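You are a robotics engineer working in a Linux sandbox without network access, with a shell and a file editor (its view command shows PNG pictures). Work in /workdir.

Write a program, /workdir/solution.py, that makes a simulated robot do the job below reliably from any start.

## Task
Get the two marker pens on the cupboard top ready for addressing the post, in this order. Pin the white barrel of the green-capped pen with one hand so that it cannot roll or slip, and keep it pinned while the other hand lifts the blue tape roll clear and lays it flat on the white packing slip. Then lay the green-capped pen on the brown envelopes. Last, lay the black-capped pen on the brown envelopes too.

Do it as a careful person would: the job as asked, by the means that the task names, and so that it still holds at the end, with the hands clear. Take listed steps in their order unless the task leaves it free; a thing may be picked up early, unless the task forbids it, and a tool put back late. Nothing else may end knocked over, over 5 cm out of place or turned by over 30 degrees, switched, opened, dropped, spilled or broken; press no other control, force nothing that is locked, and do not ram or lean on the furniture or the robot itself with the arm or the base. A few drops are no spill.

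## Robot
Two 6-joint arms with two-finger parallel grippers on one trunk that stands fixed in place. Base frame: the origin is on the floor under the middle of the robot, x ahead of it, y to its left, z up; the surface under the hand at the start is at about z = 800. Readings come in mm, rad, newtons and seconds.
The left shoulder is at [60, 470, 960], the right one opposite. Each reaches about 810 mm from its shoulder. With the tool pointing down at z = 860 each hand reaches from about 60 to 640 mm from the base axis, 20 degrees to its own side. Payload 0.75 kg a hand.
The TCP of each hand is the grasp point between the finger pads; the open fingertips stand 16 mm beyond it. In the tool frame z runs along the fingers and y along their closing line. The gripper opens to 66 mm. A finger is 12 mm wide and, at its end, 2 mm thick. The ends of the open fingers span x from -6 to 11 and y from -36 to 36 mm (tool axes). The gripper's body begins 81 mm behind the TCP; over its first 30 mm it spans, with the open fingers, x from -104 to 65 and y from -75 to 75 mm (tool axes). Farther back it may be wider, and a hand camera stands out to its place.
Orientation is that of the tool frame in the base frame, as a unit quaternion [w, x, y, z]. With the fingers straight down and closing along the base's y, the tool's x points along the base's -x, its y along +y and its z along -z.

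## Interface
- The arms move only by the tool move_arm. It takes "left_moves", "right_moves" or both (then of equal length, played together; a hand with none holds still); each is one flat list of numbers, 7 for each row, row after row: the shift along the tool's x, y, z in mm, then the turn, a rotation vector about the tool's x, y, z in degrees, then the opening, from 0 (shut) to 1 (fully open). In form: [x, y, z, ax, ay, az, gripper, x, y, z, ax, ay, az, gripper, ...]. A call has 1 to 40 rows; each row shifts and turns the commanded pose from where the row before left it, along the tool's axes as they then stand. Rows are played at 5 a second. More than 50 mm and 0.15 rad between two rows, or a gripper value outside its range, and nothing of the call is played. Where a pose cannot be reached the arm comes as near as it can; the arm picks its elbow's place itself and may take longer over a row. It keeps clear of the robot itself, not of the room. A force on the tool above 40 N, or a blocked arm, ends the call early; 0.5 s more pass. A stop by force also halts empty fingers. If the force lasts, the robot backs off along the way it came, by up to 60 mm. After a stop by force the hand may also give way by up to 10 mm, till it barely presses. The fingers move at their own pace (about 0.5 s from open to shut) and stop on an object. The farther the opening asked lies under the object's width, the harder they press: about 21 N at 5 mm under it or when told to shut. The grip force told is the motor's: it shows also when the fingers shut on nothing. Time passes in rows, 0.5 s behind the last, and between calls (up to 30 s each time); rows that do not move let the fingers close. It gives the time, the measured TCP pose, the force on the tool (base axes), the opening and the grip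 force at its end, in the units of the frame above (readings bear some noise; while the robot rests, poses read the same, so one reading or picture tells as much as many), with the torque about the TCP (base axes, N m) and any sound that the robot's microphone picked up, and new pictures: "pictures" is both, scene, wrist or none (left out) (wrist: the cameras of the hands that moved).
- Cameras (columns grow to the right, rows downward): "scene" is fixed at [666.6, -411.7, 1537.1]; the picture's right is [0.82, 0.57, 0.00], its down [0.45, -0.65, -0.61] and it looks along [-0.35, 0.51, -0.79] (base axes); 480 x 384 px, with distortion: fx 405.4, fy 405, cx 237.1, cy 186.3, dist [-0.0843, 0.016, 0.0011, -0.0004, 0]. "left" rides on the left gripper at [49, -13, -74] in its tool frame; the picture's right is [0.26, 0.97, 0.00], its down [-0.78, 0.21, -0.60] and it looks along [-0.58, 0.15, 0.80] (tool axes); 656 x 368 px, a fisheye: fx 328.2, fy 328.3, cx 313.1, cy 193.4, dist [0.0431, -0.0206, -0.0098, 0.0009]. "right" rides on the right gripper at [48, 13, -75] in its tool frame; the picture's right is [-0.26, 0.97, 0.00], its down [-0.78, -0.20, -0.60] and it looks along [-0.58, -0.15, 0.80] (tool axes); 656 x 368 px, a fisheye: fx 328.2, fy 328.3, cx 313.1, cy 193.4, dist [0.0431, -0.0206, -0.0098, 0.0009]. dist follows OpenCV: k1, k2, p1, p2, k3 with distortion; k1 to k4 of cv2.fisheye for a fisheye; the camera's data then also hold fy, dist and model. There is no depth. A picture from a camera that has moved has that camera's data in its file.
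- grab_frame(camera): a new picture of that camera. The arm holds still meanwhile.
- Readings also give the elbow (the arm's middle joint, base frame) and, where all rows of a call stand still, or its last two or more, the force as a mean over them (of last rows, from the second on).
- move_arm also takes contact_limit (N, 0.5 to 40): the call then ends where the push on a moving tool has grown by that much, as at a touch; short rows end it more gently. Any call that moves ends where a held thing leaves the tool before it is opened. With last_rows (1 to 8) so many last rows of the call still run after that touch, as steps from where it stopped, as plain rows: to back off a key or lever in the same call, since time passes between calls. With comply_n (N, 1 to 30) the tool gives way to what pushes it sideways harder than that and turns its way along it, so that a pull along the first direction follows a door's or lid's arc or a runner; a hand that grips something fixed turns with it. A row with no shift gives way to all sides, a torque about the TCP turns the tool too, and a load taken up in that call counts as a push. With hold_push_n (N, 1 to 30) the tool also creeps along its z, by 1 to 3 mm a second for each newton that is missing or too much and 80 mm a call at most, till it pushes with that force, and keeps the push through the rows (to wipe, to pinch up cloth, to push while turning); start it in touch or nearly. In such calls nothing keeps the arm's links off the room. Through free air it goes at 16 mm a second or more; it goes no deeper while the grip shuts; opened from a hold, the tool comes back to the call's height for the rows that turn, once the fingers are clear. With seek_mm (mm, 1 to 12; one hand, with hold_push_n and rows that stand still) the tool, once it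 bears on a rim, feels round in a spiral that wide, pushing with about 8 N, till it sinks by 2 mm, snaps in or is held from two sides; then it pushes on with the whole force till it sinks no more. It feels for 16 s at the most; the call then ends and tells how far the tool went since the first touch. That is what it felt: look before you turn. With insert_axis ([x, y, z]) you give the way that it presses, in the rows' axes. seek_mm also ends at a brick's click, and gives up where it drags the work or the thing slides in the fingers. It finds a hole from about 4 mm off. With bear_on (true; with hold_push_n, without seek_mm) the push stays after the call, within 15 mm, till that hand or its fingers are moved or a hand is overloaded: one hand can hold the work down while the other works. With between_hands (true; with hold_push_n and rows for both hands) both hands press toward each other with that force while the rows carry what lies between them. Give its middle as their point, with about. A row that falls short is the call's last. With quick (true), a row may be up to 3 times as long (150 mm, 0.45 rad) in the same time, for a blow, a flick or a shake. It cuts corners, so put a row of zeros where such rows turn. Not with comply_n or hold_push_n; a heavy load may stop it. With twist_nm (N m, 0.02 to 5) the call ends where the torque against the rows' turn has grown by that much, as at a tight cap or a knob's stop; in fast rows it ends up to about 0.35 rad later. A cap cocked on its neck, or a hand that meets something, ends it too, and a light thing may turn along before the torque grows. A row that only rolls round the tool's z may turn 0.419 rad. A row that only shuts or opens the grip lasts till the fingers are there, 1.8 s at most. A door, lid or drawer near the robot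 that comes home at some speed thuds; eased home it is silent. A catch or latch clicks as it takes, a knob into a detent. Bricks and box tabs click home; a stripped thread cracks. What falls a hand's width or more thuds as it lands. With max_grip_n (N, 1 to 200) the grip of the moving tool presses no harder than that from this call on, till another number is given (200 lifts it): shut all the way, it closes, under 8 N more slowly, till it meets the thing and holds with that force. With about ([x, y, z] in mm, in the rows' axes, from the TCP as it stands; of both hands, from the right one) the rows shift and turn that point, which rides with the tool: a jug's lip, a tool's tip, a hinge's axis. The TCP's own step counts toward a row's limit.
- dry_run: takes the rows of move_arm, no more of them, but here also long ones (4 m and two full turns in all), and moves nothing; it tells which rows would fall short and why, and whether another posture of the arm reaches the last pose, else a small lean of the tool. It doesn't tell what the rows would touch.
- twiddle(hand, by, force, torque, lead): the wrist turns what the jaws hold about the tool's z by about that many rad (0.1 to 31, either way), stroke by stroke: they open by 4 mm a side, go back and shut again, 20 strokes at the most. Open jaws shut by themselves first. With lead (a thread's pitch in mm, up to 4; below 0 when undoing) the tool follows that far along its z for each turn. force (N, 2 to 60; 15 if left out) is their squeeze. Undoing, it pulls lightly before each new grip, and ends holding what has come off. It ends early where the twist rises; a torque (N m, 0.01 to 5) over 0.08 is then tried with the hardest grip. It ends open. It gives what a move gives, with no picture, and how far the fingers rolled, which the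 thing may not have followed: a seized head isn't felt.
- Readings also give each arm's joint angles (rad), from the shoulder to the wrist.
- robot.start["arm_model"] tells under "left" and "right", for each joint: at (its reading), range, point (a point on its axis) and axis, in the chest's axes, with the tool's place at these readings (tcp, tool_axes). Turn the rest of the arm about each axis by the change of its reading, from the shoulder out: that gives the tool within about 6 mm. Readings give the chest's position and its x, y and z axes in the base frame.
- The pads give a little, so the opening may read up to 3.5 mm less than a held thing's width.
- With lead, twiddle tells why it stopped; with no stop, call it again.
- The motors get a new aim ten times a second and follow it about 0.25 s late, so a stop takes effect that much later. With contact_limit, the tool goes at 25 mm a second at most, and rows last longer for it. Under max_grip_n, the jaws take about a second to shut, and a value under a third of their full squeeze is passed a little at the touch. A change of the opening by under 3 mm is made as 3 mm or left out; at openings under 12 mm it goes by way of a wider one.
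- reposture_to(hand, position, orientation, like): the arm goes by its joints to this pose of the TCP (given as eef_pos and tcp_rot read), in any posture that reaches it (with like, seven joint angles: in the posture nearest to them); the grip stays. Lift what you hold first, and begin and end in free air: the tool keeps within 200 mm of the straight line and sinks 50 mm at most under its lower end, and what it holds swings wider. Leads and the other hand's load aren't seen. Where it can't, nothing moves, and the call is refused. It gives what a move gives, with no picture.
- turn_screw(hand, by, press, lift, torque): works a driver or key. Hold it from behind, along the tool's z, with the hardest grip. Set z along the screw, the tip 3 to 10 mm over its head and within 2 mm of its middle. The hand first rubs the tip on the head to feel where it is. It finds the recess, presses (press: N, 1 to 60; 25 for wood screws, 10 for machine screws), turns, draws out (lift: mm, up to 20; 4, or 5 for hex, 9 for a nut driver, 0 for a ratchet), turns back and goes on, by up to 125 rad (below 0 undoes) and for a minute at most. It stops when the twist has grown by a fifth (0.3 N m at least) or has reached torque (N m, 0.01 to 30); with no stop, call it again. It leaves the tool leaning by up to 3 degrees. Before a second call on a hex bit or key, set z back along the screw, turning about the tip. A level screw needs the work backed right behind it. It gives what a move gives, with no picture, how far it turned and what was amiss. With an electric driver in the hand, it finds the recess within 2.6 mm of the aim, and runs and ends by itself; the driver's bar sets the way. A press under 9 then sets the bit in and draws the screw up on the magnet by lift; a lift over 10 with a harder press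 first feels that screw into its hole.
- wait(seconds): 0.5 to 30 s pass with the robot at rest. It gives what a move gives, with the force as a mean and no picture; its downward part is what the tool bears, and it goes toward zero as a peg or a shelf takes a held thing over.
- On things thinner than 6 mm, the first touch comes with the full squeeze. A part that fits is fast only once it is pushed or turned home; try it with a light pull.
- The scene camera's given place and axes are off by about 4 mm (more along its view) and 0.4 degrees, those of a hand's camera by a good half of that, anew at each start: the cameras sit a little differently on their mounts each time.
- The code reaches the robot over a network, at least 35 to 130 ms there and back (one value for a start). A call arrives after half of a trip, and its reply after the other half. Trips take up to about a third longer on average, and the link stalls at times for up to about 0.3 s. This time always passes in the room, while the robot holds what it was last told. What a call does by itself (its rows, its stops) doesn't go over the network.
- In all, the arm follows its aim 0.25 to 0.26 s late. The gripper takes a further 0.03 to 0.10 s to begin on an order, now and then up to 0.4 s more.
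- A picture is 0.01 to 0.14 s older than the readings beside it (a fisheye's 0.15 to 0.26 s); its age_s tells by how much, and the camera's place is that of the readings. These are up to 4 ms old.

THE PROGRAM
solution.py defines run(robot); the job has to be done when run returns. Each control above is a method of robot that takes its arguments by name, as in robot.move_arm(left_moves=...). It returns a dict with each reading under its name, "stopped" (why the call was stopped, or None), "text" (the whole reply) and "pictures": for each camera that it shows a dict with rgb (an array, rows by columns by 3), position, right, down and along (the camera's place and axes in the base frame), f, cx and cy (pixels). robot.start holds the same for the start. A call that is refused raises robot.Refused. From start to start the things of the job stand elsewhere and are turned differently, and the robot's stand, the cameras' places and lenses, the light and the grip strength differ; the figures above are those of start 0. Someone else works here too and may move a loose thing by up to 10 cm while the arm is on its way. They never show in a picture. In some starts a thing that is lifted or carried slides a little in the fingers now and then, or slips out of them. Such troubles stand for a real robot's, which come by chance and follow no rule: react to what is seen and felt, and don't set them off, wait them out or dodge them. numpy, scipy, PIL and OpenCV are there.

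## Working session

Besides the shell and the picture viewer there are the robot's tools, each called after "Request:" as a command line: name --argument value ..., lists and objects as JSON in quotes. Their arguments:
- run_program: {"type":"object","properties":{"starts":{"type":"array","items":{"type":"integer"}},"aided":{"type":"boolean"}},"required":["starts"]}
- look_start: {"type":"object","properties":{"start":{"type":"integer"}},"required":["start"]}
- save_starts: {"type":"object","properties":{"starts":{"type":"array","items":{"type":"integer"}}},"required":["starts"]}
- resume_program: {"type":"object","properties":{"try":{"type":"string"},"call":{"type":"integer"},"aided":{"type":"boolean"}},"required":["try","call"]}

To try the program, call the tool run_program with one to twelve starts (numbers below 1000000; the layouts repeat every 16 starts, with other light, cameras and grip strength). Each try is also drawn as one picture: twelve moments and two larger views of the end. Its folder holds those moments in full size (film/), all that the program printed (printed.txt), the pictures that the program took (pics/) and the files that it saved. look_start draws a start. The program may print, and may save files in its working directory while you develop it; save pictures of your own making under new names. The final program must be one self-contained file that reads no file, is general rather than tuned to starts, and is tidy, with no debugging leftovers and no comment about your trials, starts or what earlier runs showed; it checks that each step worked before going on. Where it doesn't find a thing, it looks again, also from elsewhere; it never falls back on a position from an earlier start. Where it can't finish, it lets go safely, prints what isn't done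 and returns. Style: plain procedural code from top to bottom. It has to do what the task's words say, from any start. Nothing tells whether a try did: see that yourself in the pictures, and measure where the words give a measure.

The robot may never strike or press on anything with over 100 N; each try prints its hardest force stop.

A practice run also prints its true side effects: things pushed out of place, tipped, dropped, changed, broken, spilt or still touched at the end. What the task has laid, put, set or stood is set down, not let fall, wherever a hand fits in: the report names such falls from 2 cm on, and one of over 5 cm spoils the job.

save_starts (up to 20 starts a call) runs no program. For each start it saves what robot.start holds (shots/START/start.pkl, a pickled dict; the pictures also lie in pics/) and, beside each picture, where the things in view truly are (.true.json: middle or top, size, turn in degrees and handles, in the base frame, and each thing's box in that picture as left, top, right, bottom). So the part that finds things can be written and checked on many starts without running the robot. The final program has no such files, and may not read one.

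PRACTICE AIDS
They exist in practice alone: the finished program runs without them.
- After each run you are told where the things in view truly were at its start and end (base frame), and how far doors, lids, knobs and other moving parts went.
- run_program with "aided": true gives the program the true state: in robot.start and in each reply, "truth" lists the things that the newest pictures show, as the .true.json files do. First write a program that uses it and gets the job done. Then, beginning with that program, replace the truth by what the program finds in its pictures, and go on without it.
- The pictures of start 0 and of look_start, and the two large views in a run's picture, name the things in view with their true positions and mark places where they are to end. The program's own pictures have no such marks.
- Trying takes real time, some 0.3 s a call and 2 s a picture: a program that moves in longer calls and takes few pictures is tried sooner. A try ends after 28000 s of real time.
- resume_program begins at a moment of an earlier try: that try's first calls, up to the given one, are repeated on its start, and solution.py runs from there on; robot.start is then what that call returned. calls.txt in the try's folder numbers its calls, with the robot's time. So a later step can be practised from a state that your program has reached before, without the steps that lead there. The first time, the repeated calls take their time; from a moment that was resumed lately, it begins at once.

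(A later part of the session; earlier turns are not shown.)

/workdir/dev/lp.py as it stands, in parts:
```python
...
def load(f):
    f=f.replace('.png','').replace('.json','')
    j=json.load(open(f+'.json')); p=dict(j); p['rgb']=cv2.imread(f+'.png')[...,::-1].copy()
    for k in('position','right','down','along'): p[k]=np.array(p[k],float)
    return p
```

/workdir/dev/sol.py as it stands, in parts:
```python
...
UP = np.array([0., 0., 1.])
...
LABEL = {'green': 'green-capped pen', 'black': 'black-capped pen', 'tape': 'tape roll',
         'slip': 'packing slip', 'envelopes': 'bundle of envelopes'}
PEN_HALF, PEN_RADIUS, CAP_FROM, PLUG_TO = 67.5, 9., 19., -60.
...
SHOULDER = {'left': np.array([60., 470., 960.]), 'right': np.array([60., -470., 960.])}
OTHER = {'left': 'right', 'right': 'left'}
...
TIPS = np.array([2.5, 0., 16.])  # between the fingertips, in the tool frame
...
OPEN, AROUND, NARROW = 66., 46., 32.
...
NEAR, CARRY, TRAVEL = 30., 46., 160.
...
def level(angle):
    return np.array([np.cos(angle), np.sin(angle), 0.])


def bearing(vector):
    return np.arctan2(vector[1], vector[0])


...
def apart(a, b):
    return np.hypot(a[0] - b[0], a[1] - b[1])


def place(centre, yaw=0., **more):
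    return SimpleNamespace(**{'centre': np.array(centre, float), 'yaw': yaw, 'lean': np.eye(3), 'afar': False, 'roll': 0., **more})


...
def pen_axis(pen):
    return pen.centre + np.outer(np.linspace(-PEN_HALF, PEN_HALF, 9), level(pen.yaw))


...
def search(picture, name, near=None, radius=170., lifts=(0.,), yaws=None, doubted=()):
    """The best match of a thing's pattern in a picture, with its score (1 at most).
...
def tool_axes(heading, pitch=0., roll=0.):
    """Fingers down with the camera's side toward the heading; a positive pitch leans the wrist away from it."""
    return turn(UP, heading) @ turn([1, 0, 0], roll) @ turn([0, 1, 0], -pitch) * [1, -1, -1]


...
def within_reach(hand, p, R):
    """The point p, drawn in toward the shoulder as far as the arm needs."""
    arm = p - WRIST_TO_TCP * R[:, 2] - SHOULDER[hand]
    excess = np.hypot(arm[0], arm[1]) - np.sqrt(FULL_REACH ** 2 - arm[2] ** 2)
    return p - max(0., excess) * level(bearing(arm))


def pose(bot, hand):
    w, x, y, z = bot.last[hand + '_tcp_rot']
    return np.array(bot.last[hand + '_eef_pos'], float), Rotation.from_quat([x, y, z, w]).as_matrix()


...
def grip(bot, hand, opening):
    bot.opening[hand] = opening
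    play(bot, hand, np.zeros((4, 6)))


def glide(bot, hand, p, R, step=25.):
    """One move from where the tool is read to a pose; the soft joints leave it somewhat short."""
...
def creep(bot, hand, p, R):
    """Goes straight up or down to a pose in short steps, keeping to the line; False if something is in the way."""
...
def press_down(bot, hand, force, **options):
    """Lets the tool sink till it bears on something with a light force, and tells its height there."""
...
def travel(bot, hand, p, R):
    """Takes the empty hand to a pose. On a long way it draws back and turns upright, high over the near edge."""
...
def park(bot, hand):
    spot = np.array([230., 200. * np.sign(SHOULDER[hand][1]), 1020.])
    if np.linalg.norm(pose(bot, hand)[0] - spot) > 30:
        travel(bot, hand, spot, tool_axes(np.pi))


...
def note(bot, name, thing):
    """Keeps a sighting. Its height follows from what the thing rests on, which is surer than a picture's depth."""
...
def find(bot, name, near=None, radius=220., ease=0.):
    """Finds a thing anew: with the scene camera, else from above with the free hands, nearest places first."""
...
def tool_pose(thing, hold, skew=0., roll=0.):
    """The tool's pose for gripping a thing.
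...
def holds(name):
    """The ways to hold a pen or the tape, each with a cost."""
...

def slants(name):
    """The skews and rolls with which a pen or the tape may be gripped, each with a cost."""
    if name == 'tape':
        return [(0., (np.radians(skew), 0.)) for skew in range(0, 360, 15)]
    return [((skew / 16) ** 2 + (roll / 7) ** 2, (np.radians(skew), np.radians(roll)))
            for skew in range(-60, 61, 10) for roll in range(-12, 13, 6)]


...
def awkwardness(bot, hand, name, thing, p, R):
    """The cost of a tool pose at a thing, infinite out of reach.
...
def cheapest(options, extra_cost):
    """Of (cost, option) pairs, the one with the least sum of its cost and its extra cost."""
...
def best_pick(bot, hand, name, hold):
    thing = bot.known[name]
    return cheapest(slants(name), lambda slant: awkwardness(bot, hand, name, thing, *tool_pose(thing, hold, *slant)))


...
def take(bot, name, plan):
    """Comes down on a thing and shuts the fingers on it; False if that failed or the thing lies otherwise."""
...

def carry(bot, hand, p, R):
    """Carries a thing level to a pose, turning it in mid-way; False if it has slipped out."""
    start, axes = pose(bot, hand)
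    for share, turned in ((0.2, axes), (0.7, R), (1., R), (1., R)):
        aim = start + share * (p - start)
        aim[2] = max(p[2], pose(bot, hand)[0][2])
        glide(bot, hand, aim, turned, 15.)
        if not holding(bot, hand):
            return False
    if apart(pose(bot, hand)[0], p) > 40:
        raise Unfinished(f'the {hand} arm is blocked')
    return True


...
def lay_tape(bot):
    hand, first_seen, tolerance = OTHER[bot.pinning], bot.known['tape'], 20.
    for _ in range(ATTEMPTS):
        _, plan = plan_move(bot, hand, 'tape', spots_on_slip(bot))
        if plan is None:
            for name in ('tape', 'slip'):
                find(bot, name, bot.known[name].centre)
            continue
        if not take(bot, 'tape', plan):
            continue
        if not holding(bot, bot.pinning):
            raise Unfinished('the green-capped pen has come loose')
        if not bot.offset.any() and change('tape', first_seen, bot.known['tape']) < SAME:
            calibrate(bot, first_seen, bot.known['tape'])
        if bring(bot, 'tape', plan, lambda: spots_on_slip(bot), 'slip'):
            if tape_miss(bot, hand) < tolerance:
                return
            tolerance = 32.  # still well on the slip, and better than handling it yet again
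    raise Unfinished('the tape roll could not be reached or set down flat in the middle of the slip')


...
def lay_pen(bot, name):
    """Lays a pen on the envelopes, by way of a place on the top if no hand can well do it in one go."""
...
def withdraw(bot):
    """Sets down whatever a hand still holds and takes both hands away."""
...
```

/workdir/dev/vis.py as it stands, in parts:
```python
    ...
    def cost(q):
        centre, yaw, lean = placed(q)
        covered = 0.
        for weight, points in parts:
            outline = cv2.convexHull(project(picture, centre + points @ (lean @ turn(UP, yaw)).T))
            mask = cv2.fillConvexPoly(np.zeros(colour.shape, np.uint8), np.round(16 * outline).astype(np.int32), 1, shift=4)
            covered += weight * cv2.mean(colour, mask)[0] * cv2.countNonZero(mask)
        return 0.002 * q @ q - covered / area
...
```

```bash
cd /workdir; ls runs | wc -l; ls runs/*/trace.txt | wc -l; grep -m5 -n "fit" runs/021_start2000/trace.txt | cut -c1-250; cat dev/tr.sh; cat dev/gs.py | head -30
```

```text
70
63
30:  fit pic green <[398, 34, 813] y92 s0.80> -> <[398, 38, 814] y94 a0.90> 
34:   fit pic green <[394, 30, 799] y94 s0.47> -> <[395, 33, 800] y94 a0.80> 
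50:  fit pic tape <[404, 102, 816] y0 s0.94> -> <[405, 102, 818] y0 a0.91 l8> 
54:   fit pic tape <[403, 102, 821] y0 s0.75> -> <[402, 101, 819] y0 a0.93 l10> 
78:  fit pic tape <[551, 230, 804] y0 s0.97> -> <[553, 232, 809] y0 a0.92 l2> 
#!/bin/bash
# tr.sh RUN [from] [to] : compact trace
cat /workdir/runs/$1/trace.txt | grep -v "^ *snap\|plan_move ns" | sed 's/(-8.0,4.0,16.0)//; s/pic //; s/ R -> / > /; s/((.*)) ->/->/; s/> None/>/; s/, /,/g' | cut -c1-170 | sed -n "${2:-1},${3:-999}p"
import re,glob,os,sys,numpy as np,sol as S
rows=[]
for r in sorted(glob.glob('../runs/0*')):
    if not os.path.exists(r+'/trace.txt') or r.split('/')[2][:3]<(sys.argv[1] if len(sys.argv)>1 else '009'): continue
    cur=None
    for l in open(r+'/trace.txt'):
        m=re.match(r' *take (\w+) \[(\w+) off(-?\d+) turn(-?\d+) pitch(-?\d+) slant\[(-?\d+), (-?\d+)\]',l)
        if m: cur=dict(run=r.split('/')[2].replace('_start',':'),name=m[1],hand=m[2],off=int(m[3]),pitch=int(m[5]),skew=int(m[6]),roll=int(m[7]),res='',w=None,floor=None,z=None,st=0,F=0,pin=False); rows.append(cur); inb=False; intake=True
        if not cur: continue
        m=re.search(r'@(\[.*?\]) (\[.*?\]) F(\[.*?\]) w([\d.]+)',l)
        if intake and 'press_down' in l: cur['floor']=float(re.search(r'-> ([\d.]+)',l)[1])
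        if intake and re.match(r' *grip \w+ 0 ',l):
            p=np.array(eval(m[1])); cur['w']=float(m[4]); cur['z']=p[2]; cur['st']=S.posture(cur['hand'],p,S.tool_axes(*np.radians(eval(m[2])))).stretch
        if m and intake: cur['F']=max(cur['F'],np.linalg.norm(eval(m[3])))
        if '} take' in l: intake=False; cur['res']='ok' if 'True' in l else 'MISS' if cur['floor'] or cur['w'] is not None else 'replan'
        if 'STOP' in l and 'held thing' in l: cur['res']+=' SLIP'+re.search(r'row \d+',l)[0]
        if 'STOP' in l and 'force' in l: cur['res']+=' FORCE'
        if '} bring -> False' in l: cur['res']+=' lost'
P=[r for r in rows if r['name']!='tape' and r['res']!='replan']
print(len(P),'pen grips',sum(r['res']=='ok' for r in P),'clean;',sum(r['res']=='replan' for r in rows),'replans')
for r in rows:
    if r['res']!='replan' and (r['res']!='ok' or (r['name']!='tape' and (abs(r['roll'])>6 or abs(r['pitch'])>38 or abs(r['skew'])>15 and 1 or abs(r['off'])>44))): print(f"{r['run']:9}{r['name'][0]}{r['hand'][0]} o{r['off']:<4}p{r['pitch']:<4}s{r['skew']:<4}r{r['roll']:<4} floor {r['floor']} z {r['z']} w {r['w']} st {r['st']:.0f} F{r['F']:.0f} {r['res']}")
for a,b in[(0,540),(540,560),(560,575),(575,583),(583,590),(590,610)]:
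    f=[r['F'] for r in P if a<r['st']<=b]; print(a,b,len(f),np.percentile(f,[50,100]).round() if f else '')
```

```bash
cd /workdir; cat > dev/moves.py <<'EOF'
import glob,re,numpy as np
for f in sorted(glob.glob('runs/*/trace.txt')):
    last={}
    for l in open(f):
        m=re.search(r'fit pic (\w+) <.*?> -> <\[(-?\d+), (-?\d+), (-?\d+)\] y(-?\d+).*? a(-?[\d.]+)',l)
        if m and float(m[6])>0.35:
            n=m[1];p=np.array([int(m[2]),int(m[3])]);y=int(m[5])
            if n in last and np.linalg.norm(p-last[n][0])>40: print(f.split('/')[1],n,last[n],p,y,round(np.linalg.norm(p-last[n][0])))
            last[n]=(p,y)
        m=re.search(r'bring (\w+)',l)
        if m: last.pop(m[1],None)
EOF
python dev/moves.py; python - <<'EOF'
import json,glob,numpy as np
for k in range(16):
    t=json.load(open(glob.glob(f'/workdir/shots/{k}/pics/*scene.true.json')[0]))
    t=t if isinstance(t,list) else t.get('things',t)
    print(k,[(o['centre'][:2],o['yaw']) for o in t if 'pen' in o['name']])
EOF
cd dev; python gs.py 009 | tail -45
```

```text
008_start5 green (array([402,   4]), 94) [447  68] 92 78
009_start0 black (array([619, -55]), 100) [ 612 -103] 100 49
009_start12 black (array([ 402, -102]), 159) [ 435 -182] 168 87
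009_start9 black (array([ 714, -174]), 339) [ 617 -176] 337 97
010_start104 black (array([397, -37]), 161) [458 -28] 160 62
011_start130 black (array([390,  -1]), 270) [387  67] 270 68
011_start139 green (array([391,  -9]), 89) [348  68] 91 88
011_start141 tape (array([367, 178]), 0) [437 225] 0 84
013_start210 green (array([399,  38]), 88) [404 105] 86 67
013_start212 black (array([601,  99]), 211) [558  59] 211 59
013_start213 black (array([ 433, -143]), 174) [434 -66] 171 77
013_start215 green (array([399,  43]), 89) [472  13] 72 79
018_start1021 black (array([515,  95]), 76) [515 165] 76 70
018_start219 green (array([403,  15]), 86) [ 388 -103] 88 119
021_start2000 black (array([618, -49]), 101) [711 -59] 91 94
021_start2003 green (array([401,  36]), 86) [480  21] 71 80
021_start2009 black (array([ 710, -172]), 340) [ 640 -176] 339 70
021_start2011 green (array([395,  -8]), 87) [454  52] 82 84
021_start2012 green (array([408,  48]), 92) [460  46] 85 52
0 [([400.0, 39.0], 90.0), ([619.0, -43.0], 101.0)]
1 [([450.0, 89.0], 90.0), ([602.0, 55.0], -91.0)]
2 [([400.0, 39.0], 90.0), ([604.0, 99.0], -98.0)]
3 [([400.0, 39.0], 90.0), ([573.0, 52.0], -7.0)]
4 [([400.0, 39.0], 90.0), ([591.0, 105.0], -150.0)]
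5 [([400.0, -11.0], 90.0), ([584.0, -59.0], -162.0)]
6 [([400.0, -11.0], 90.0), ([544.0, -44.0], -116.0)]
7 [([400.0, 39.0], 90.0), ([549.0, 60.0], -111.0)]
8 [([400.0, 39.0], 90.0), ([600.0, -5.0], 149.0)]
9 [([450.0, -111.0], 90.0), ([707.0, -172.0], -21.0)]
10 [([450.0, -111.0], 90.0), ([679.0, -133.0], 51.0)]
11 [([400.0, -11.0], 90.0), ([534.0, 60.0], -63.0)]
12 [([400.0, 39.0], 90.0), ([601.0, 124.0], -159.0)]
13 [([400.0, 39.0], 90.0), ([517.0, 103.0], 76.0)]
14 [([400.0, 39.0], 90.0), ([570.0, -10.0], -24.0)]
15 [([450.0, 89.0], 90.0), ([601.0, 84.0], 15.0)]
224 pen grips 214 clean; 43 replans
009:0    br o-15 p-30 s-20 r6    floor 825.0 z 827.5 w 15.6 st 584 F32 ok
009:10   br o0   p-39 s0   r6    floor 823.2 z 828.0 w 15.2 st 594 F37 ok
009:10   gr o-30 p0   s0   r12   floor 825.5 z 828.9 w 15.6 st 461 F16 ok
009:12   tl o47  p0   s90  r0    floor None z 820.5 w 17.4 st 454 F21 ok lost
009:12   br o-30 p10  s0   r0    floor 814.2 z 817.1 w 15.7 st 530 F15 ok SLIProw 3 lost
010:102  br o-55 p29  s0   r0    floor 831.6 z 833.6 w 15.8 st 477 F13 ok
010:104  bl o0   p-46 s0   r0    floor 818.6 z 822.4 w 16.4 st 561 F24 ok SLIProw 2 lost
010:106  br o-55 p-20 s10  r6    floor 822.2 z 826.1 w 15.5 st 584 F32 ok
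011:128  br o0   p-39 s-30 r6    floor 824.6 z 829.4 w 15.3 st 589 F26 ok
011:131  br o0   p10  s0   r0    floor 818.2 z 822.6 w 15.6 st 545 F21 ok SLIProw 7 lost
011:135  br o45  p-30 s-10 r6    floor 820.2 z 824.4 w 19.2 st 577 F31 ok
011:140  br o-15 p10  s0   r0    floor 813.8 z 815.9 w 15.6 st 553 F22 ok SLIProw 1 lost
011:141  tl o47  p0   s90  r0    floor None z 827.2 w 17.3 st 452 F23 ok SLIProw 7 lost
013:208  br o0   p-39 s-30 r6    floor 824.5 z 830.2 w 15.6 st 590 F32 ok
013:209  bl o0   p29  s20  r6    floor 814.1 z 817.8 w 15.2 st 589 F31 ok
013:210  bl o0   p29  s20  r6    floor 822.9 z 825.5 w 15.6 st 577 F34 ok
013:211  bl o-15 p29  s0   r0    floor 815.7 z 821.6 w 15.5 st 561 F30 ok SLIProw 7 lost
013:212  br o45  p-30 s10  r0    floor 819.6 z 820.4 w 19.4 st 585 F35 ok
013:214  br o0   p29  s0   r-6   floor 814.9 z 816.9 w 15.7 st 544 F26 ok SLIProw 40 lost
013:214  br o15  p36  s20  r6    floor 826.5 z 829.6 w 15.7 st 588 F25 ok
013:215  br o45  p-30 s-10 r6    floor 820.4 z 821.8 w 18.7 st 576 F36 ok
013:217  br o-15 p36  s20  r6    floor 816.3 z 821.3 w 15.4 st 582 F29 ok
013:218  br o0   p-39 s0   r6    floor 823.2 z 828.3 w 15.7 st 595 F34 ok
018:1001 br o-45 p36  s10  r6    floor 816.6 z 818.9 w 15.8 st 571 F29 ok
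018:1008 bl o45  p-46 s10  r-6   floor 816.4 z 820.7 w 19.2 st 575 F17 ok
018:1040 tl o47  p0   s90  r0    floor None z 822.8 w 17.4 st 454 F23 ok SLIProw 1 lost
018:1040 br o-15 p-39 s-20 r6    floor 825.5 z 828.6 w 15.3 st 596 F33 ok
018:1041 bl o0   p29  s10  r12   floor 817.1 z 822.5 w 14.4 st 585 F36 ok SLIProw 2 lost
018:1041 bl o0   p36  s20  r6    floor 813.2 z 819.0 w 15.1 st 573 F29 ok
018:1056 br o-15 p-30 s-20 r12   floor 826.7 z 832.0 w 0.0 st 597 F34 MISS
018:1056 bl o55  p-46 s10  r0    floor 813.6 z 816.6 w 16.7 st 585 F34 ok SLIProw 1 lost
018:1056 bl o55  p-46 s10  r-6   floor 816.3 z 819.8 w 16.3 st 582 F34 ok
018:25   br o-45 p36  s10  r6    floor 816.4 z 820.4 w 15.4 st 568 F35 ok
018:46   br o0   p36  s20  r6    floor 815.7 z 819.9 w 15.5 st 596 F34 ok FORCE
020:1008 br o0   p-39 s-50 r6    floor 822.9 z 822.6 w 15.5 st 574 F22 ok
021:2001 bl o0   p36  s20  r6    floor 813.0 z 812.2 w 15.6 st 572 F31 ok
021:2007 br o45  p-30 s-10 r0    floor 818.0 z 821.3 w 19.2 st 577 F28 ok
021:2010 br o0   p-39 s0   r6    floor 823.1 z 822.4 w 16.7 st 594 F33 ok
0 540 86 [19. 38.]
540 560 39 [24. 31.]
560 575 49 [28. 36.]
575 583 22 [30. 36.]
583 590 16 [33. 38.]
590 610 12 [33. 39.]
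```

```bash
cd /workdir/dev; python - <<'EOF'
import numpy as np, sol as S
from types import SimpleNamespace as N
L=[((619,-43),101),((602,55),-91),((604,99),-98),((573,52),-7),((591,105),-150),((584,-59),-162),((544,-44),-116),((549,60),-111),((600,-5),149),((707,-172),-21),((679,-133),51),((534,60),-63),((601,124),-159),((517,103),76),((570,-10),-24),((601,84),15)]
rng=np.random.default_rng(0)
D=[];ok=[]
for i in range(320):
    c,y=L[i%16]
    while True:
        a=rng.uniform(0,2*np.pi); p=np.array([*c,809.])+rng.uniform(50,100)*S.level(a); yaw=np.radians(y+rng.uniform(-15,15))
        if p[0]+abs(np.cos(yaw))*67<775 and p[0]<735: break
    d=min(S.apart(p+o*S.level(yaw),S.SHOULDER[h]) for o in(-58,58) for h in S.OTHER)
    D.append(d)
    if d>690:
        bot=N(known={'black':S.place(p,yaw)},pinning=None,failed_grips=[])
        c=min(cost+S.best_pick(bot,h,'black',hold)[0] for h in S.OTHER for cost,hold in S.holds('black') if abs(hold.offset)>40 and hold.pitch<-0.6)
        ok.append((round(d),i%16,p[:2].round(),round(np.degrees(yaw)),round(c,1)))
D=np.array(D)
for t in(700,720,730,740,750,760,770,780): print(t,(D>t).mean().round(3))
for o in sorted(ok,key=lambda o:o[0]): print(o)
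EOF
```

```text
700 0.084
720 0.031
730 0.006
740 0.0
750 0.0
760 0.0
770 0.0
780 0.0
(690, 15, array([656.,  45.]), 7, np.float64(8.1))
(690, 14, array([638.,  -3.]), -29, np.float64(6.9))
(691, 5, array([626.,  24.]), -161, np.float64(7.5))
(691, 15, array([634.,  18.]), 7, np.float64(8.3))
(691, 8, array([668.,  35.]), 156, np.float64(6.9))
(691, 2, array([659., 104.]), -108, np.float64(14.8))
(691, 1, array([645., -27.]), -103, np.float64(8.6))
(692, 14, array([633., -58.]), -38, np.float64(8.0))
(692, 8, array([654., -78.]), 146, np.float64(11.9))
(692, 0, array([656.,  27.]), 115, np.float64(7.5))
(692, 5, array([653., -24.]), -171, np.float64(7.4))
(692, 0, array([ 656., -102.]), 110, np.float64(15.4))
(693, 3, array([635.,  -1.]), -11, np.float64(7.5))
(694, 3, array([656.,  16.]), -22, np.float64(7.1))
(694, 2, array([622.,  40.]), -111, np.float64(8.3))
(695, 12, array([689.,  81.]), -174, np.float64(8.1))
(696, 2, array([688., 121.]), -95, np.float64(12.2))
(696, 9, array([688., -95.]), -19, np.float64(9.4))
(697, 14, array([652.,   3.]), -27, np.float64(7.1))
(698, 15, array([632.,  20.]), 25, np.float64(7.3))
(699, 14, array([653., -33.]), -12, np.float64(9.4))
(700, 8, array([666., -67.]), 154, np.float64(11.7))
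(701, 14, array([644., -10.]), -21, np.float64(7.5))
(702, 15, array([690.,  81.]), 15, np.float64(9.5))
(702, 0, array([677., -96.]), 99, np.float64(13.8))
(705, 10, array([690., -49.]), 57, np.float64(7.8))
(707, 5, array([668., -22.]), -175, np.float64(8.2))
(707, 4, array([643.,  52.]), -138, np.float64(8.1))
(707, 15, array([685.,  52.]), 4, np.float64(8.8))
(710, 14, array([649., -21.]), -29, np.float64(7.5))
(712, 1, array([692.,  64.]), -79, np.float64(10.2))
(712, 2, array([695.,  89.]), -90, np.float64(12.4))
(712, 0, array([683., -70.]), 91, np.float64(12.3))
(714, 9, array([709., -83.]), -13, np.float64(10.2))
(715, 8, array([647., -45.]), 138, np.float64(8.0))
(718, 8, array([656., -26.]), 149, np.float64(7.9))
(718, 1, array([648.,  19.]), -102, np.float64(10.4))
(719, 1, array([670., -11.]), -105, np.float64(10.1))
(720, 15, array([670.,  15.]), 8, np.float64(10.5))
(723, 0, array([671.,   6.]), 105, np.float64(10.4))
(723, 15, array([674.,  27.]), 16, np.float64(11.5))
(726, 8, array([697.,  16.]), 159, np.float64(8.5))
(727, 1, array([695.,  38.]), -77, np.float64(12.3))
(728, 0, array([687., -39.]), 88, np.float64(14.6))
(728, 8, array([674., -17.]), 157, np.float64(8.6))
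(728, 0, array([672., -53.]), 109, np.float64(20.5))
(730, 0, array([676.,  14.]), 94, np.float64(14.6))
(737, 0, array([693., -37.]), 91, np.float64(17.8))
```

```bash
cd /workdir/dev
cat tail1.py; cat build.py; cat harness.py; cat fake.py
```

```text
def _run(robot):
    global slants, spots_on_envelopes
    bot = SimpleNamespace(robot=robot, last=robot.start, opening={'left': OPEN, 'right': OPEN},
                          known={}, doubted={name: [] for name in LABEL}, offset=np.zeros(3),
                          pinning='right', first_place=np.array([400.,39,809]), failed_grips=[])
    bot.pinning=None
    for n in ('envelopes','black'): find(bot,n)
    note(bot,'tape',place(SLIP)); note(bot,'slip',place(SLIP)); bot.known['tape'].afar=True
    find(bot,'green',bot.known['envelopes'].centre,100.)
    measure_envelopes(bot)
    s0,e0=slants,spots_on_envelopes
    if MODE=='roll': spots_on_envelopes=lambda b,n:[(c-7,s) for c,s in e0(b,n) if abs(s.roll)>.3]
    else: slants=lambda n:[(c-9,s) for c,s in s0(n) if abs(s[0])>.8]
    try: lay_pen(bot,'black')
    except Unfinished as e: print(e)
    withdraw(bot)
import sys
s=open('/workdir/dev/sol.py').read()
if len(sys.argv)>1: s+=open('/workdir/dev/harness.py').read()
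open('/workdir/solution.py','w').write(s)


# ======== debug harness (dev only)
import time as _t
_depth=[0]; _calls=[0]; _B=[None]
def _f(x):
    if isinstance(x,SimpleNamespace):
        if hasattr(x,'robot'): _B[0]=x; return ''
        if hasattr(x,'centre'):
            return f"<{x.centre.round().astype(int).tolist()} y{np.degrees(x.yaw):.0f}"+(f" s{x.score:.2f}" if hasattr(x,'score') else '')+(f" a{x.agreement:.2f}" if hasattr(x,'agreement') else '')+(f" l{np.degrees(np.arccos(min(1,x.lean[2,2]))):.0f}" if x.lean[2,2]<.9999 else '')+'>'
        if hasattr(x,'hold'): return f"[{x.hand} off{x.hold.offset:.0f} turn{np.degrees(x.hold.turn):.0f} pitch{np.degrees(x.hold.pitch):.0f} slant{np.degrees(x.slant).round().astype(int).tolist()} {_f(getattr(x,'spot',''))}]"
        return 'ns'
    if isinstance(x,dict): return 'pic'
    if isinstance(x,np.ndarray): return 'R' if x.ndim==2 else str(x.round().astype(int).tolist())
    if isinstance(x,(float,np.floating)): return f'{x:.1f}'
    if isinstance(x,(tuple,list)): return '('+','.join(_f(v) for v in x[:3])+')'
    if callable(x): return ''
    return str(x)
def _state(h):
    b=_B[0]; l=b.last
    return f"@{np.round(l[h+'_eef_pos'],1).tolist()} {np.degrees(tool_angles(h,*pose(b,h))).round().astype(int).tolist()} F{np.round(l[h+'_contact_force']).astype(int).tolist()} w{l[h+'_width']:.1f} t{l['clock']:.0f}"
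_LOG=open('trace.txt','w')
def _wrap(n,pre):
    f=globals()[n]
    def g(*a,**k):
        s=' '.join(filter(None,[_f(v) for v in a]+[f'{q}={_f(v)}' for q,v in k.items()]))
        if pre: print(' '*_depth[0]+f'{n} {s} {{',file=_LOG,flush=True)
        _depth[0]+=1; t0=_t.time()
        try: r=f(*a,**k)
        finally: _depth[0]-=1
        h=next((v for v in a if isinstance(v,str) and v in OTHER),None)
        print(' '*_depth[0]+(f'}} {n}' if pre else f'{n} {s}')+f' -> {_f(r)} '+(_state(h) if h and n in _MOVES else '')+(f' #{_calls[0]}' if n in _MOVES or n=='snap' else '')+(f' ({_t.time()-t0:.0f}s)' if n=='plan_move' else ''),file=_LOG,flush=True)
        return r
    globals()[n]=g
_MOVES=('grip','creep','press_down','travel','carry','go')
for _n in ('survey','pin_green_pen','lay_tape','unpin','lay_pen','take','bring','find','has_moved','tape_miss','check_envelopes','measure_envelopes','withdraw'): _wrap(_n,True)
for _n in _MOVES[:-1]+('snap','search','fit','confirm','calibrate','plan_move','rests_on_envelopes'): _wrap(_n,False)
_run=run
class _R:
    def __init__(s,r): s.r=r; s.start=r.start; s.Refused=r.Refused
    def grab_frame(s,**k): _calls[0]+=1; return s.r.grab_frame(**k)
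    def move_arm(s,**k):
        _calls[0]+=1; r=s.r.move_arm(**k)
        if r['stopped']: print(' '*_depth[0]+f'STOP #{_calls[0]}',r['stopped'],file=_LOG,flush=True)
        if 'thud' in r['text'] or 'sound' in r['text']: print(' '*_depth[0]+f'SOUND #{_calls[0]}',[l for l in r['text'].split('\n') if 'thud' in l or 'sound' in l],file=_LOG,flush=True)
        return r
def run(robot): _run(_R(robot))
"""Kinematic stand-in: checks plans, twist, reach and clearance offline."""
import sys,time,pickle,copy
import numpy as np, sol as S
from cam import start
from tv import truths
from scipy.spatial.transform import Rotation as Rot
from multiprocessing import Pool
def hp(p,R):
    half = np.array([[2.5, 25, 16], [-10, 35, -15], [15, 35, -15], [65, 25, -72],[30, 75, -81], [-30, 75, -81], [-115, 32, -85], [-115, 32, -150]])
    return p + np.vstack([half, half * [1, -1, 1]]) @ R.T
class Fake:
    class Refused(Exception): pass
    def __init__(s,k,seed=None):
        st=start(k); T=truths(st); s.T={n:S.place(t['centre'],np.radians(t['yaw']) if n!='tape' else 0.) for n,t in T.items()}
        s.T['tape'].lean=S.turn([1,0,0],-.19)
        off=s.T['green'].centre-[400,39,809]; s.off=off
        s.clutter={'sponge':(off+[440,-300,0],52,832),'bottle':(off+[680,-340,0],45,1070),'stack':(off+[720,356,0],56,896),'stack2':(off+[720,468,0],56,896)}
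        s.note=''
        if seed and seed>=1000:
            rng=np.random.default_rng(seed)
            pts=lambda n,c:c.centre+np.array([[u,v,0] for u in np.linspace(-1,1,9)*(S.OUTLINE[n][0]+S.OUTLINE[n][2]) for v in np.linspace(-1,1,5)*(S.OUTLINE[n][1]+S.OUTLINE[n][2])])@S.turn(S.UP,c.yaw).T
            for n in('envelopes','slip','black'): z=s.T.pop(n).centre[2]; setattr(s,n,z)
            for n,lo,hi,lim in(('envelopes',(425,-170),(575,-85),650),('slip',(400,205),(575,385),620),('black',(510,-50),(665,130),720)):
                while 1:
                    c=S.place([*(rng.uniform(lo,hi)+off[:2]),getattr(s,n)],rng.uniform(-np.pi,np.pi)); P=pts(n,c)
                    if min(S.apart(c.centre,h) for h in S.SHOULDER.values())<lim and P[:,0].min()>310+off[0] and all(S.outside(m,o,P).min()>15 for m,o in s.T.items()) and all(np.hypot(*(P-q)[:,:2].T).min()>r_+10 for q,r_,_ in s.clutter.values()): break
                s.T[n]=c
            s.note=' '.join(f'{n[0]}{s.T[n].centre[:2].round().astype(int).tolist()},{np.degrees(s.T[n].yaw):.0f}' for n in('envelopes','black')).replace(', ',',')
        elif seed:
            rng=np.random.default_rng(seed); n=rng.choice(['black','black','slip','envelopes']); t=s.T[n]
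            for _ in range(500):
                c=S.place(t.centre+rng.uniform(50,100)*S.level(rng.uniform(0,7)),t.yaw+rng.uniform(-.4,.4))
                a,b,r=S.OUTLINE[n]; P=c.centre+np.array([[u,v,0] for u in np.linspace(-a-r,a+r,7) for v in np.linspace(-b-r,b+r,5)])@S.turn(S.UP,c.yaw).T
                if P[:,0].min()>305+off[0] and P[:,0].max()<770+off[0] and all(S.outside(m,o,P).min()>12 for m,o in s.T.items() if m!=n) and all(np.hypot(*(P-q)[:,:2].T).min()>r_+10 for q,r_,_ in s.clutter.values()):
                    s.T[n]=c; s.note=f'{n}->{c.centre[:2].round()} {np.degrees(c.yaw):.0f}'; break
        s.P={h:(np.array(st[h+'_eef_pos'],float),Rot.from_quat(np.roll(st[h+'_tcp_rot'],-1)).as_matrix()) for h in S.OTHER}
        s.w={'left':66,'right':66}; s.held={}; s.start=s.reply(); s.calls=0; s.worst={}; s.ev=[]
    def reply(s):
        r={'stopped':None}
        for h,(p,R) in s.P.items(): r.update({h+'_eef_pos':list(p),h+'_tcp_rot':np.roll(Rot.from_matrix(R).as_quat(),1),h+'_width':s.w[h],h+'_contact_force':[0,0,0]})
        return r
    def low(s,k,v):
        if v<s.worst.get(k,(1e9,))[0]: s.worst[k]=(round(float(v),2),s.calls)
    def move_arm(s,left_moves=None,right_moves=None,hold_push_n=None,**o):
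        s.calls+=1; h='left' if left_moves else 'right'; rows=np.reshape(left_moves or right_moves,(-1,7)); p,R=s.P[h]
        assert len(rows)<=40
        for r in rows:
            assert np.linalg.norm(r[:3])<=50 and np.radians(np.linalg.norm(r[3:6]))<=.15 and 0<=r[6]<=1,r
            p=p+R@r[:3]; R=R@S.turn(np.radians(r[3:6])); a=S.posture(h,p,R)
            s.low('twist',3.05-abs(a.twist)); s.low('bend',a.bend); s.low('swivel',3.14-abs(a.swivel)); s.low('reach',606-a.stretch); s.low('close',a.stretch)
            H=np.vstack([hp(p,R),p-200*R[:,2]])
            if h in s.held:
                n,d,M=s.held[h]; t=s.T[n]; t.centre=p+R@d; A=R@M
                if n!='tape': t.yaw=S.bearing(A[:,0]); H=np.vstack([H,t.centre+np.outer([-67,67],A[:,0])-9*S.UP])
                else: t.lean=A
            for k,(c,rad,top) in s.clutter.items(): s.low(k[:5],np.maximum(np.hypot(*(H-c)[:,:2].T)-rad,H[:,2]-top).min())
            s.low('wall',780+s.off[0]-H[:,0].max()); s.low('table',H[[3,4,5,6,11,12,13,14],2].min()-800)
            s.low('hands',S.hand_gap(p+S.HAND_POINTS@R.T,*s.P[S.OTHER[h]]))
            for k,t in s.T.items():
                if k!='slip' and not any(k==v[0] for v in s.held.values()):
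                    B=H[[3,4,5,6,11,12,13,14]]; s.low('bulk',np.maximum(S.outside(k,t,B),B[:,2]-t.centre[2]-S.HEIGHT[k]/2).min())
            w=r[6]*66
            if w==0 and h not in s.held:
                tip=p+R@S.TIPS
                for n in('green','black','tape'):
                    if (-20<S.outside(n,s.T[n],tip)<0 if n=='tape' else S.outside(n,s.T[n],tip)<0) and tip[2]<s.T[n].centre[2]+3:
                        t=s.T[n]; x=np.cross(S.UP,R[:,1]); y0=t.yaw
                        if n!='tape': u=(t.centre-tip)@S.level(t.yaw); t.yaw+=(S.bearing(x)-t.yaw+np.pi/2)%np.pi-np.pi/2; t.centre=np.array([*(tip+u*S.level(t.yaw))[:2],t.centre[2]])
                        s.held[h]=(n,R.T@(t.centre-p),R.T@t.lean@S.turn(S.UP,t.yaw)); ang=np.degrees(S.tool_angles(h,p,R))
                        s.ev.append(f'{n[0]}{h[0].upper()}(p{ang[1]:.0f} s{np.degrees(y0-t.yaw):.0f} r{ang[2]:.0f} o{np.linalg.norm((t.centre-tip)[:2]):.0f} d{a.stretch:.0f} t{a.twist:.1f}'); break
            elif w>0 and h in s.held:
                n=s.held.pop(h)[0]; e=s.T['envelopes']; s.ev[-1]+=f'>{a.twist:.1f}'+(f' m{-S.outside("envelopes",e,S.pen_axis(s.T[n])).max():.0f}' if n!='tape' and S.outside('envelopes',e,s.T[n].centre)<0 else '')+')'
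            s.w[h]=15.7 if h in s.held else w
        if hold_push_n:
            if h in s.held:
                n=s.held[h][0]; t=s.T[n]; dz=800+S.HEIGHT[n]/2+14*(S.outside('envelopes',s.T['envelopes'],t.centre)<0)-t.centre[2]; t.centre=t.centre+dz*S.UP
            else: H=hp(p,R); dz=800+14*(S.outside('envelopes',s.T['envelopes'],p)<0)-H[:,2].min()+5.5*abs(R[2,0])
            p=p+dz*S.UP
        s.P[h]=(p,R); return s.reply()
def seen(bot,n): S.note(bot,n,copy.deepcopy(bot.robot.T[n])); return True
S.snap=lambda bot,c:{'a':1}
S.sighting=lambda bot,pic,n,*a,**k:(lambda t:(setattr(t,'score',.7),t)[1])(copy.deepcopy(bot.robot.T[n]))
S.search=lambda *a,**k:S.place(S.UP,score=.7)
S.confirm=lambda bot,h,n:seen(bot,n)
S.slip_under_tape=lambda bot,p:copy.deepcopy(bot.robot.T['slip'])
LIM=dict(twist=.15,bend=.25,swivel=1.3,reach=5,close=260,spong=10,bottl=30,stack=25,wall=25,table=25,hands=35,bulk=10)
def one(a):
    r=Fake(*a); out=[]; S.print=lambda *x:out.append(' '.join(x)); t0=time.time(); S.run(r)
    return f"{a} {r.note} n{r.calls} {time.time()-t0:.0f}s {' '.join(r.ev[2:] if a[1] and 'slip' not in r.note else r.ev)} {[o for o in out if not o.startswith('All done')] or ''} { {k:v for k,v in r.worst.items() if v[0]<LIM[k]} or ''}"
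if __name__=='__main__':
    jobs=[(k,None) for k in range(16)] if len(sys.argv)<2 else [(k%16,k+1) for k in (range(int(sys.argv[1]),int(sys.argv[2])) if len(sys.argv)>2 else [int(a)-1 for a in sys.argv[1].split(',')])]
    for l in Pool(2).imap(one,jobs): print(l,flush=True)
```

```bash
cd /workdir/dev; python - <<'EOF'
s=open('sol.py').read()
s=s.replace('''def slants(name):
    """The skews and rolls with which a pen or the tape may be gripped, each with a cost."""
    if name == 'tape':
        return [(0., (np.radians(skew), 0.)) for skew in range(0, 360, 15)]
    return [((skew / 16) ** 2 + (roll / 7) ** 2, (np.radians(skew), np.radians(roll)))
            for skew in range(-60, 61, 10) for roll in range(-12, 13, 6)]
''','''def slants(name, hold):
    """The skews and rolls with which a pen or the tape may be gripped, each with a cost."""
    if name == 'tape':
        return [(0., (np.radians(skew), 0.)) for skew in range(0, 360, 15)]
    most = np.degrees(np.arctan2(PEN_HALF - 5 - abs(hold.offset), 14))  # or a finger would pass the pen's end
    return [((skew / 16) ** 2 + (roll / 7) ** 2, (np.radians(skew), np.radians(roll)))
            for skew in range(-60, 61, 10) if abs(skew) < most for roll in range(-12, 13, 6)]
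''')
s=s.replace('''    return cheapest(slants(name), lambda slant: awkwardness(bot, hand, name, thing, *tool_pose(thing, hold, *slant)))
''','''    return cheapest(slants(name, hold),
                    lambda slant: awkwardness(bot, hand, name, thing, *tool_pose(thing, hold, *slant)))
''')
s=s.replace('''def carry(bot, hand, p, R):''','''def draw_nearer(bot, name):
    """Rolls a pen that lies too far back for a grip toward the robot, under the shut fingers."""
    hand, end = min(itertools.product(OTHER, pen_axis(bot.known[name])[[1, -2]]),
                    key=lambda pair: apart(SHOULDER[pair[0]], pair[1]))
    if bot.known[name].afar or apart(SHOULDER[hand], end) < 680:
        return
    inward = level(bearing(SHOULDER[hand] - end))
    R = tool_axes(bearing(inward), -0.9)
    p = within_reach(hand, end - 25 * inward - R @ TIPS, R)
    park(bot, OTHER[hand])
    travel(bot, hand, p + 2 * NEAR * UP, R)
    grip(bot, hand, 0)
    creep(bot, hand, p + NEAR * UP, R)
    press_down(bot, hand, 2)
    glide(bot, hand, pose(bot, hand)[0] + 50 * inward + 4 * UP, R, 4.)
    creep(bot, hand, pose(bot, hand)[0] + NEAR * UP, R)
    find(bot, name, bot.known[name].centre)


def carry(bot, hand, p, R):''')
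s=s.replace('''            find(bot, name, bot.known[name].centre)
            continue
        park(bot, OTHER[hand])
        if take(bot, name, plan) and''','''            find(bot, name, bot.known[name].centre)
            draw_nearer(bot, name)
            continue
        park(bot, OTHER[hand])
        if take(bot, name, plan) and''')
open('sol.py','w').write(s)
h=open('harness.py').read()
h=h.replace("'take','bring'","'take','draw_nearer','bring'")
open('harness.py','w').write(h)
EOF
cat > tail2.py <<'EOF'

def _run(robot):
    bot = SimpleNamespace(robot=robot, last=robot.start, opening={'left': OPEN, 'right': OPEN},
                          known={}, doubted={name: [] for name in LABEL}, offset=np.zeros(3),
                          pinning=None, first_place=np.array([400.,39,809]), failed_grips=[])
    for n in ('envelopes','black'): find(bot,n)
    note(bot,'tape',place(SLIP)); note(bot,'slip',place(SLIP)); bot.known['tape'].afar=True
    find(bot,'green',bot.known['envelopes'].centre,100.)
    try: lay_pen(bot,'black')
    except Unfinished as e: print(e)
    withdraw(bot)
EOF
grep -n "note\|tape" <(./tr.sh 021_start2000) | tail -5; python build.py debug; (echo "SLIP=[553,232,812.]"; cat tail2.py) >> ../solution.py
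```

```text
66:  search tape [553,226,812] 170.0  doubted=() -> <[551,230,804] y0 s0.97> 
67:  fit tape <[551,230,804] y0 s0.97> -> <[553,232,809] y0 a0.92 l2> 
74:  search tape [553,232,814] 170.0 (0.0) doubted=() -> <[549,220,812] y0 s0.98> 
76: } tape_miss -> 3.8 
77:} lay_tape -> 
```

Request:
resume_program --try "021_start2000" --call 186

```text
start 2000: the program ran to its end; ended at 413 s after 102 calls; force stops 0; side effects: none; picture: runs/022_start2000/film.png
truly, at the start (base frame, mm): marker pen middle [400.0, 39.0, 809.0], turned 90.0 degrees; masking tape middle [401.0, 98.0, 822.0], turned -89.0 degrees; packing slip middle [554.0, 229.0, 800.0], turned 1.0 degrees; bundle of envelopes middle [429.0, -128.0, 807.0], turned -7.0 degrees; marker pen middle [619.0, -43.0, 809.0], turned 101.0 degrees; sponge middle [440.0, -300.0, 816.0]; right packing cupboard door middle [307.0, -153.0, 640.0], turned to 0.0 degrees (shut 0.0, open 108.0); spray bottle trigger middle [680.0, -303.0, 1025.0], turned to -0.0 degrees (shut 0.0, open 20.0); spray bottle middle [680.0, -340.0, 935.0], turned -90.0 degrees
truly, at the end (base frame, mm): marker pen middle [427.0, -141.0, 823.0], turned 169.0 degrees; masking tape middle [551.0, 228.0, 813.0], turned -42.0 degrees; packing slip middle [554.0, 229.0, 800.0], turned 1.0 degrees; bundle of envelopes middle [429.0, -128.0, 807.0], turned -7.0 degrees; marker pen middle [439.0, -93.0, 824.0], turned -4.0 degrees; sponge middle [440.0, -300.0, 816.0]; right packing cupboard door middle [307.0, -153.0, 640.0], turned to 0.0 degrees (shut 0.0, open 108.0); left packing cupboard door middle [307.0, 393.0, 640.0], turned to 0.0 degrees (shut 0.0, open 108.0)
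truly, parts that move: right packing cupboard door turns from 0 (shut) to 108 (open) degrees: 0 at the start, 0 to 0 on the way, 0 at the end; spray bottle trigger turns from 0 (shut) to 20 (open) degrees: -0 at the start, -0 to -0 on the way, -0 at the end; left packing cupboard door turns from 0 (shut) to 108 (open) degrees: 0 at the start, 0 to 0 on the way, 0 at the end
```

```bash
cd /workdir; dev/tr.sh 022_start2000 | awk '/^lay_pen black/{f=1} f' | cut -c1-150 | head -70
```

```text
lay_pen black {
 plan_move right black -> (21.3,[right off-45 turn180 pitch-46 slant[-50,12] <[430,-106,823] y356>])  (1s)
 plan_move left black -> (inf,None)  (1s)
 plan_move right black -> (21.6,[right off-45 turn180 pitch-46 slant[-50,12] <[400,4,809] y0>])  (1s)
 take black [right off-45 turn180 pitch-46 slant[-50,12] <[430,-106,823] y356>] {
  travel right [618,-130,885] > @[616.8,-127.3,882.6] [223,-45,12] F[-17,-9,3] w65.6 t270 #9
  search black [710,-76,809] 170.0  doubted=() -> <[716,-64,813] y92 s0.89> 
  fit black <[716,-64,813] y92 s0.89> -> <[716,-65,807] y93 a0.46> 
 } take -> False 
 plan_move right black -> (inf,None)  (1s)
 plan_move left black -> (inf,None)  (1s)
 plan_move right black -> (inf,None)  (1s)
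 find black [716,-65,809] {
  travel right [230,-200,1020] > @[227.7,-200.8,1023.9] [180,0,0] F[5,8,4] w65.6 t281 #13
  search black [716,-65,809] 220.0 (0.0) doubted=() -> <[710,-77,809] y92 s0.85> 
  travel right [595,-109,944] > @[594.1,-109.4,941.9] [212,-25,0] F[-23,-16,-2] w65.6 t287 #17
  search black [716,-65,809] 220.0  doubted=() -> <[706,-57,813] y92 s0.97> 
  fit black <[706,-57,813] y92 s0.97> -> <[714,-55,806] y94 a0.53> 
 } find -> 
 draw_nearer black {
  travel right [718,-105,881] > @[718.2,-103.9,878.7] [209,-51,0] F[-27,-15,2] w65.6 t291 #19
  grip right 0 -> @[720.3,-103.4,880.9] [209,-52,0] F[-29,-16,0] w0.0 t293 #20
  creep right [718,-105,851] > True @[717.5,-104.7,850.3] [209,-51,0] F[-32,-17,4] w0.0 t298 #26
  press_down right 2 -> 827.9 @[723.3,-105.5,827.9] [209,-54,0] F[21,11,7] w0.0 t307 #28
  creep right [680,-127,859] > True @[680.6,-126.1,856.0] [209,-52,0] F[13,8,-8] w0.0 t318 #36
  find black [714,-55,809] {
   travel right [230,-200,1020] > @[227.2,-201.6,1021.4] [180,0,0] F[7,10,5] w66.0 t324 #40
   search black [714,-55,809] 220.0 (0.0) doubted=() -> <[666,-101,809] y92 s0.83> 
  } find -> 
 } draw_nearer -> 
 plan_move right black -> (11.6,[right off-15 turn180 pitch-39 slant[-30,6] <[430,-106,823] y356>])  (1s)
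 plan_move left black -> (inf,None)  (1s)
 plan_move right black -> (10.7,[right off0 turn180 pitch-46 slant[-30,6] <[400,4,809] y0>])  (1s)
 take black [right off-15 turn180 pitch-39 slant[-30,6] <[430,-106,823] y356>] {
  travel right [604,-179,885] > @[601.3,-178.3,882.1] [242,-38,5] F[-17,-7,2] w66.0 t335 #44
  search black [666,-101,809] 170.0  doubted=() -> <[658,-97,825] y88 s0.90> 
  fit black <[658,-97,825] y88 s0.90> -> <[669,-88,816] y90 a0.51> 
  creep right [665,-108,851] > True @[663.3,-108.4,844.3] [240,-38,6] F[26,12,-2] w66.0 t341 #48
   search black [669,-88,809] 22.0 [-10,0,10] (1.6) -> <[665,-90,819] y90 s0.49> 
   fit black <[665,-90,819] y90 s0.49> -> <[655,-92,819] y97 a0.65> 
  confirm right black -> True 
  creep right [652,-112,839] > True @[650.4,-112.1,824.1] [247,-38,5] F[26,13,-6] w60.0 t343 #51
  press_down right 2 -> 824.5 @[655.3,-111.2,824.5] [246,-40,6] F[13,5,7] w60.0 t348 #52
  creep right [652,-112,842] > True @[651.6,-111.1,838.7] [246,-39,6] F[0,1,-8] w59.8 t354 #58
  creep right [652,-112,826] > True @[651.9,-112.1,826.5] [247,-39,6] F[-9,-4,3] w59.8 t360 #64
  grip right 0 -> @[652.7,-111.9,826.0] [247,-39,6] F[14,6,4] w15.5 t362 #65
 } take -> True 
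 bring black [right off-15 turn180 pitch-39 slant[-30,6] <[430,-106,823] y356>] envelopes {
  creep right [653,-112,872] > True @[651.6,-111.9,868.7] [247,-39,6] F[-1,0,-8] w15.5 t370 #73
  carry right [409,-105,872] > True @[408.5,-106.4,883.0] [176,-39,0] F[9,16,-4] w15.5 t377 #77
  has_moved envelopes {
   search envelopes [428,-130,807] 12.0 yaws=[3,3,3,3,3] -> <[430,-126,807] y172 s0.55> 
   search envelopes [428,-130,807] 130.0 (0.0) doubted=() -> <[430,-126,807] y172 s0.55> 
  } has_moved -> False 
  creep right [409,-105,848] > True @[410.1,-102.6,847.0] [176,-39,0] F[1,2,5] w15.5 t384 #85
  press_down right 2 -> 834.9 @[410.5,-102.4,834.9] [176,-39,0] F[0,2,7] w15.3 t393 #87
  grip right 32.0 -> @[409.3,-102.9,833.9] [176,-39,0] F[3,5,0] w32.3 t396 #89
  creep right [410,-102,865] > True @[409.8,-102.8,861.3] [177,-39,0] F[-1,-3,-10] w32.3 t401 #94
 } bring -> True 
 check_envelopes right black {
  travel right [353,-110,929] > @[352.3,-110.6,928.9] [176,0,0] F[-8,-11,-1] w66.0 t406 #98
  search envelopes [428,-130,807] 170.0  doubted=() -> <[424,-124,799] y176 s0.68> 
  search green [422,-148,823] 120.0  doubted=() -> <[424,-136,825] y172 s0.92> 
  fit green <[424,-136,825] y172 s0.92> -> <[427,-139,814] y172 a0.89> 
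  search black [426,-100,823] 120.0  doubted=() -> <[440,-88,813] y0 s0.88> 
  fit black <[440,-88,813] y0 s0.88> -> <[443,-88,807] y-1 a0.50> 
 } check_envelopes -> 
 rests_on_envelopes black -> True 
} lay_pen -> 
withdraw  {
```

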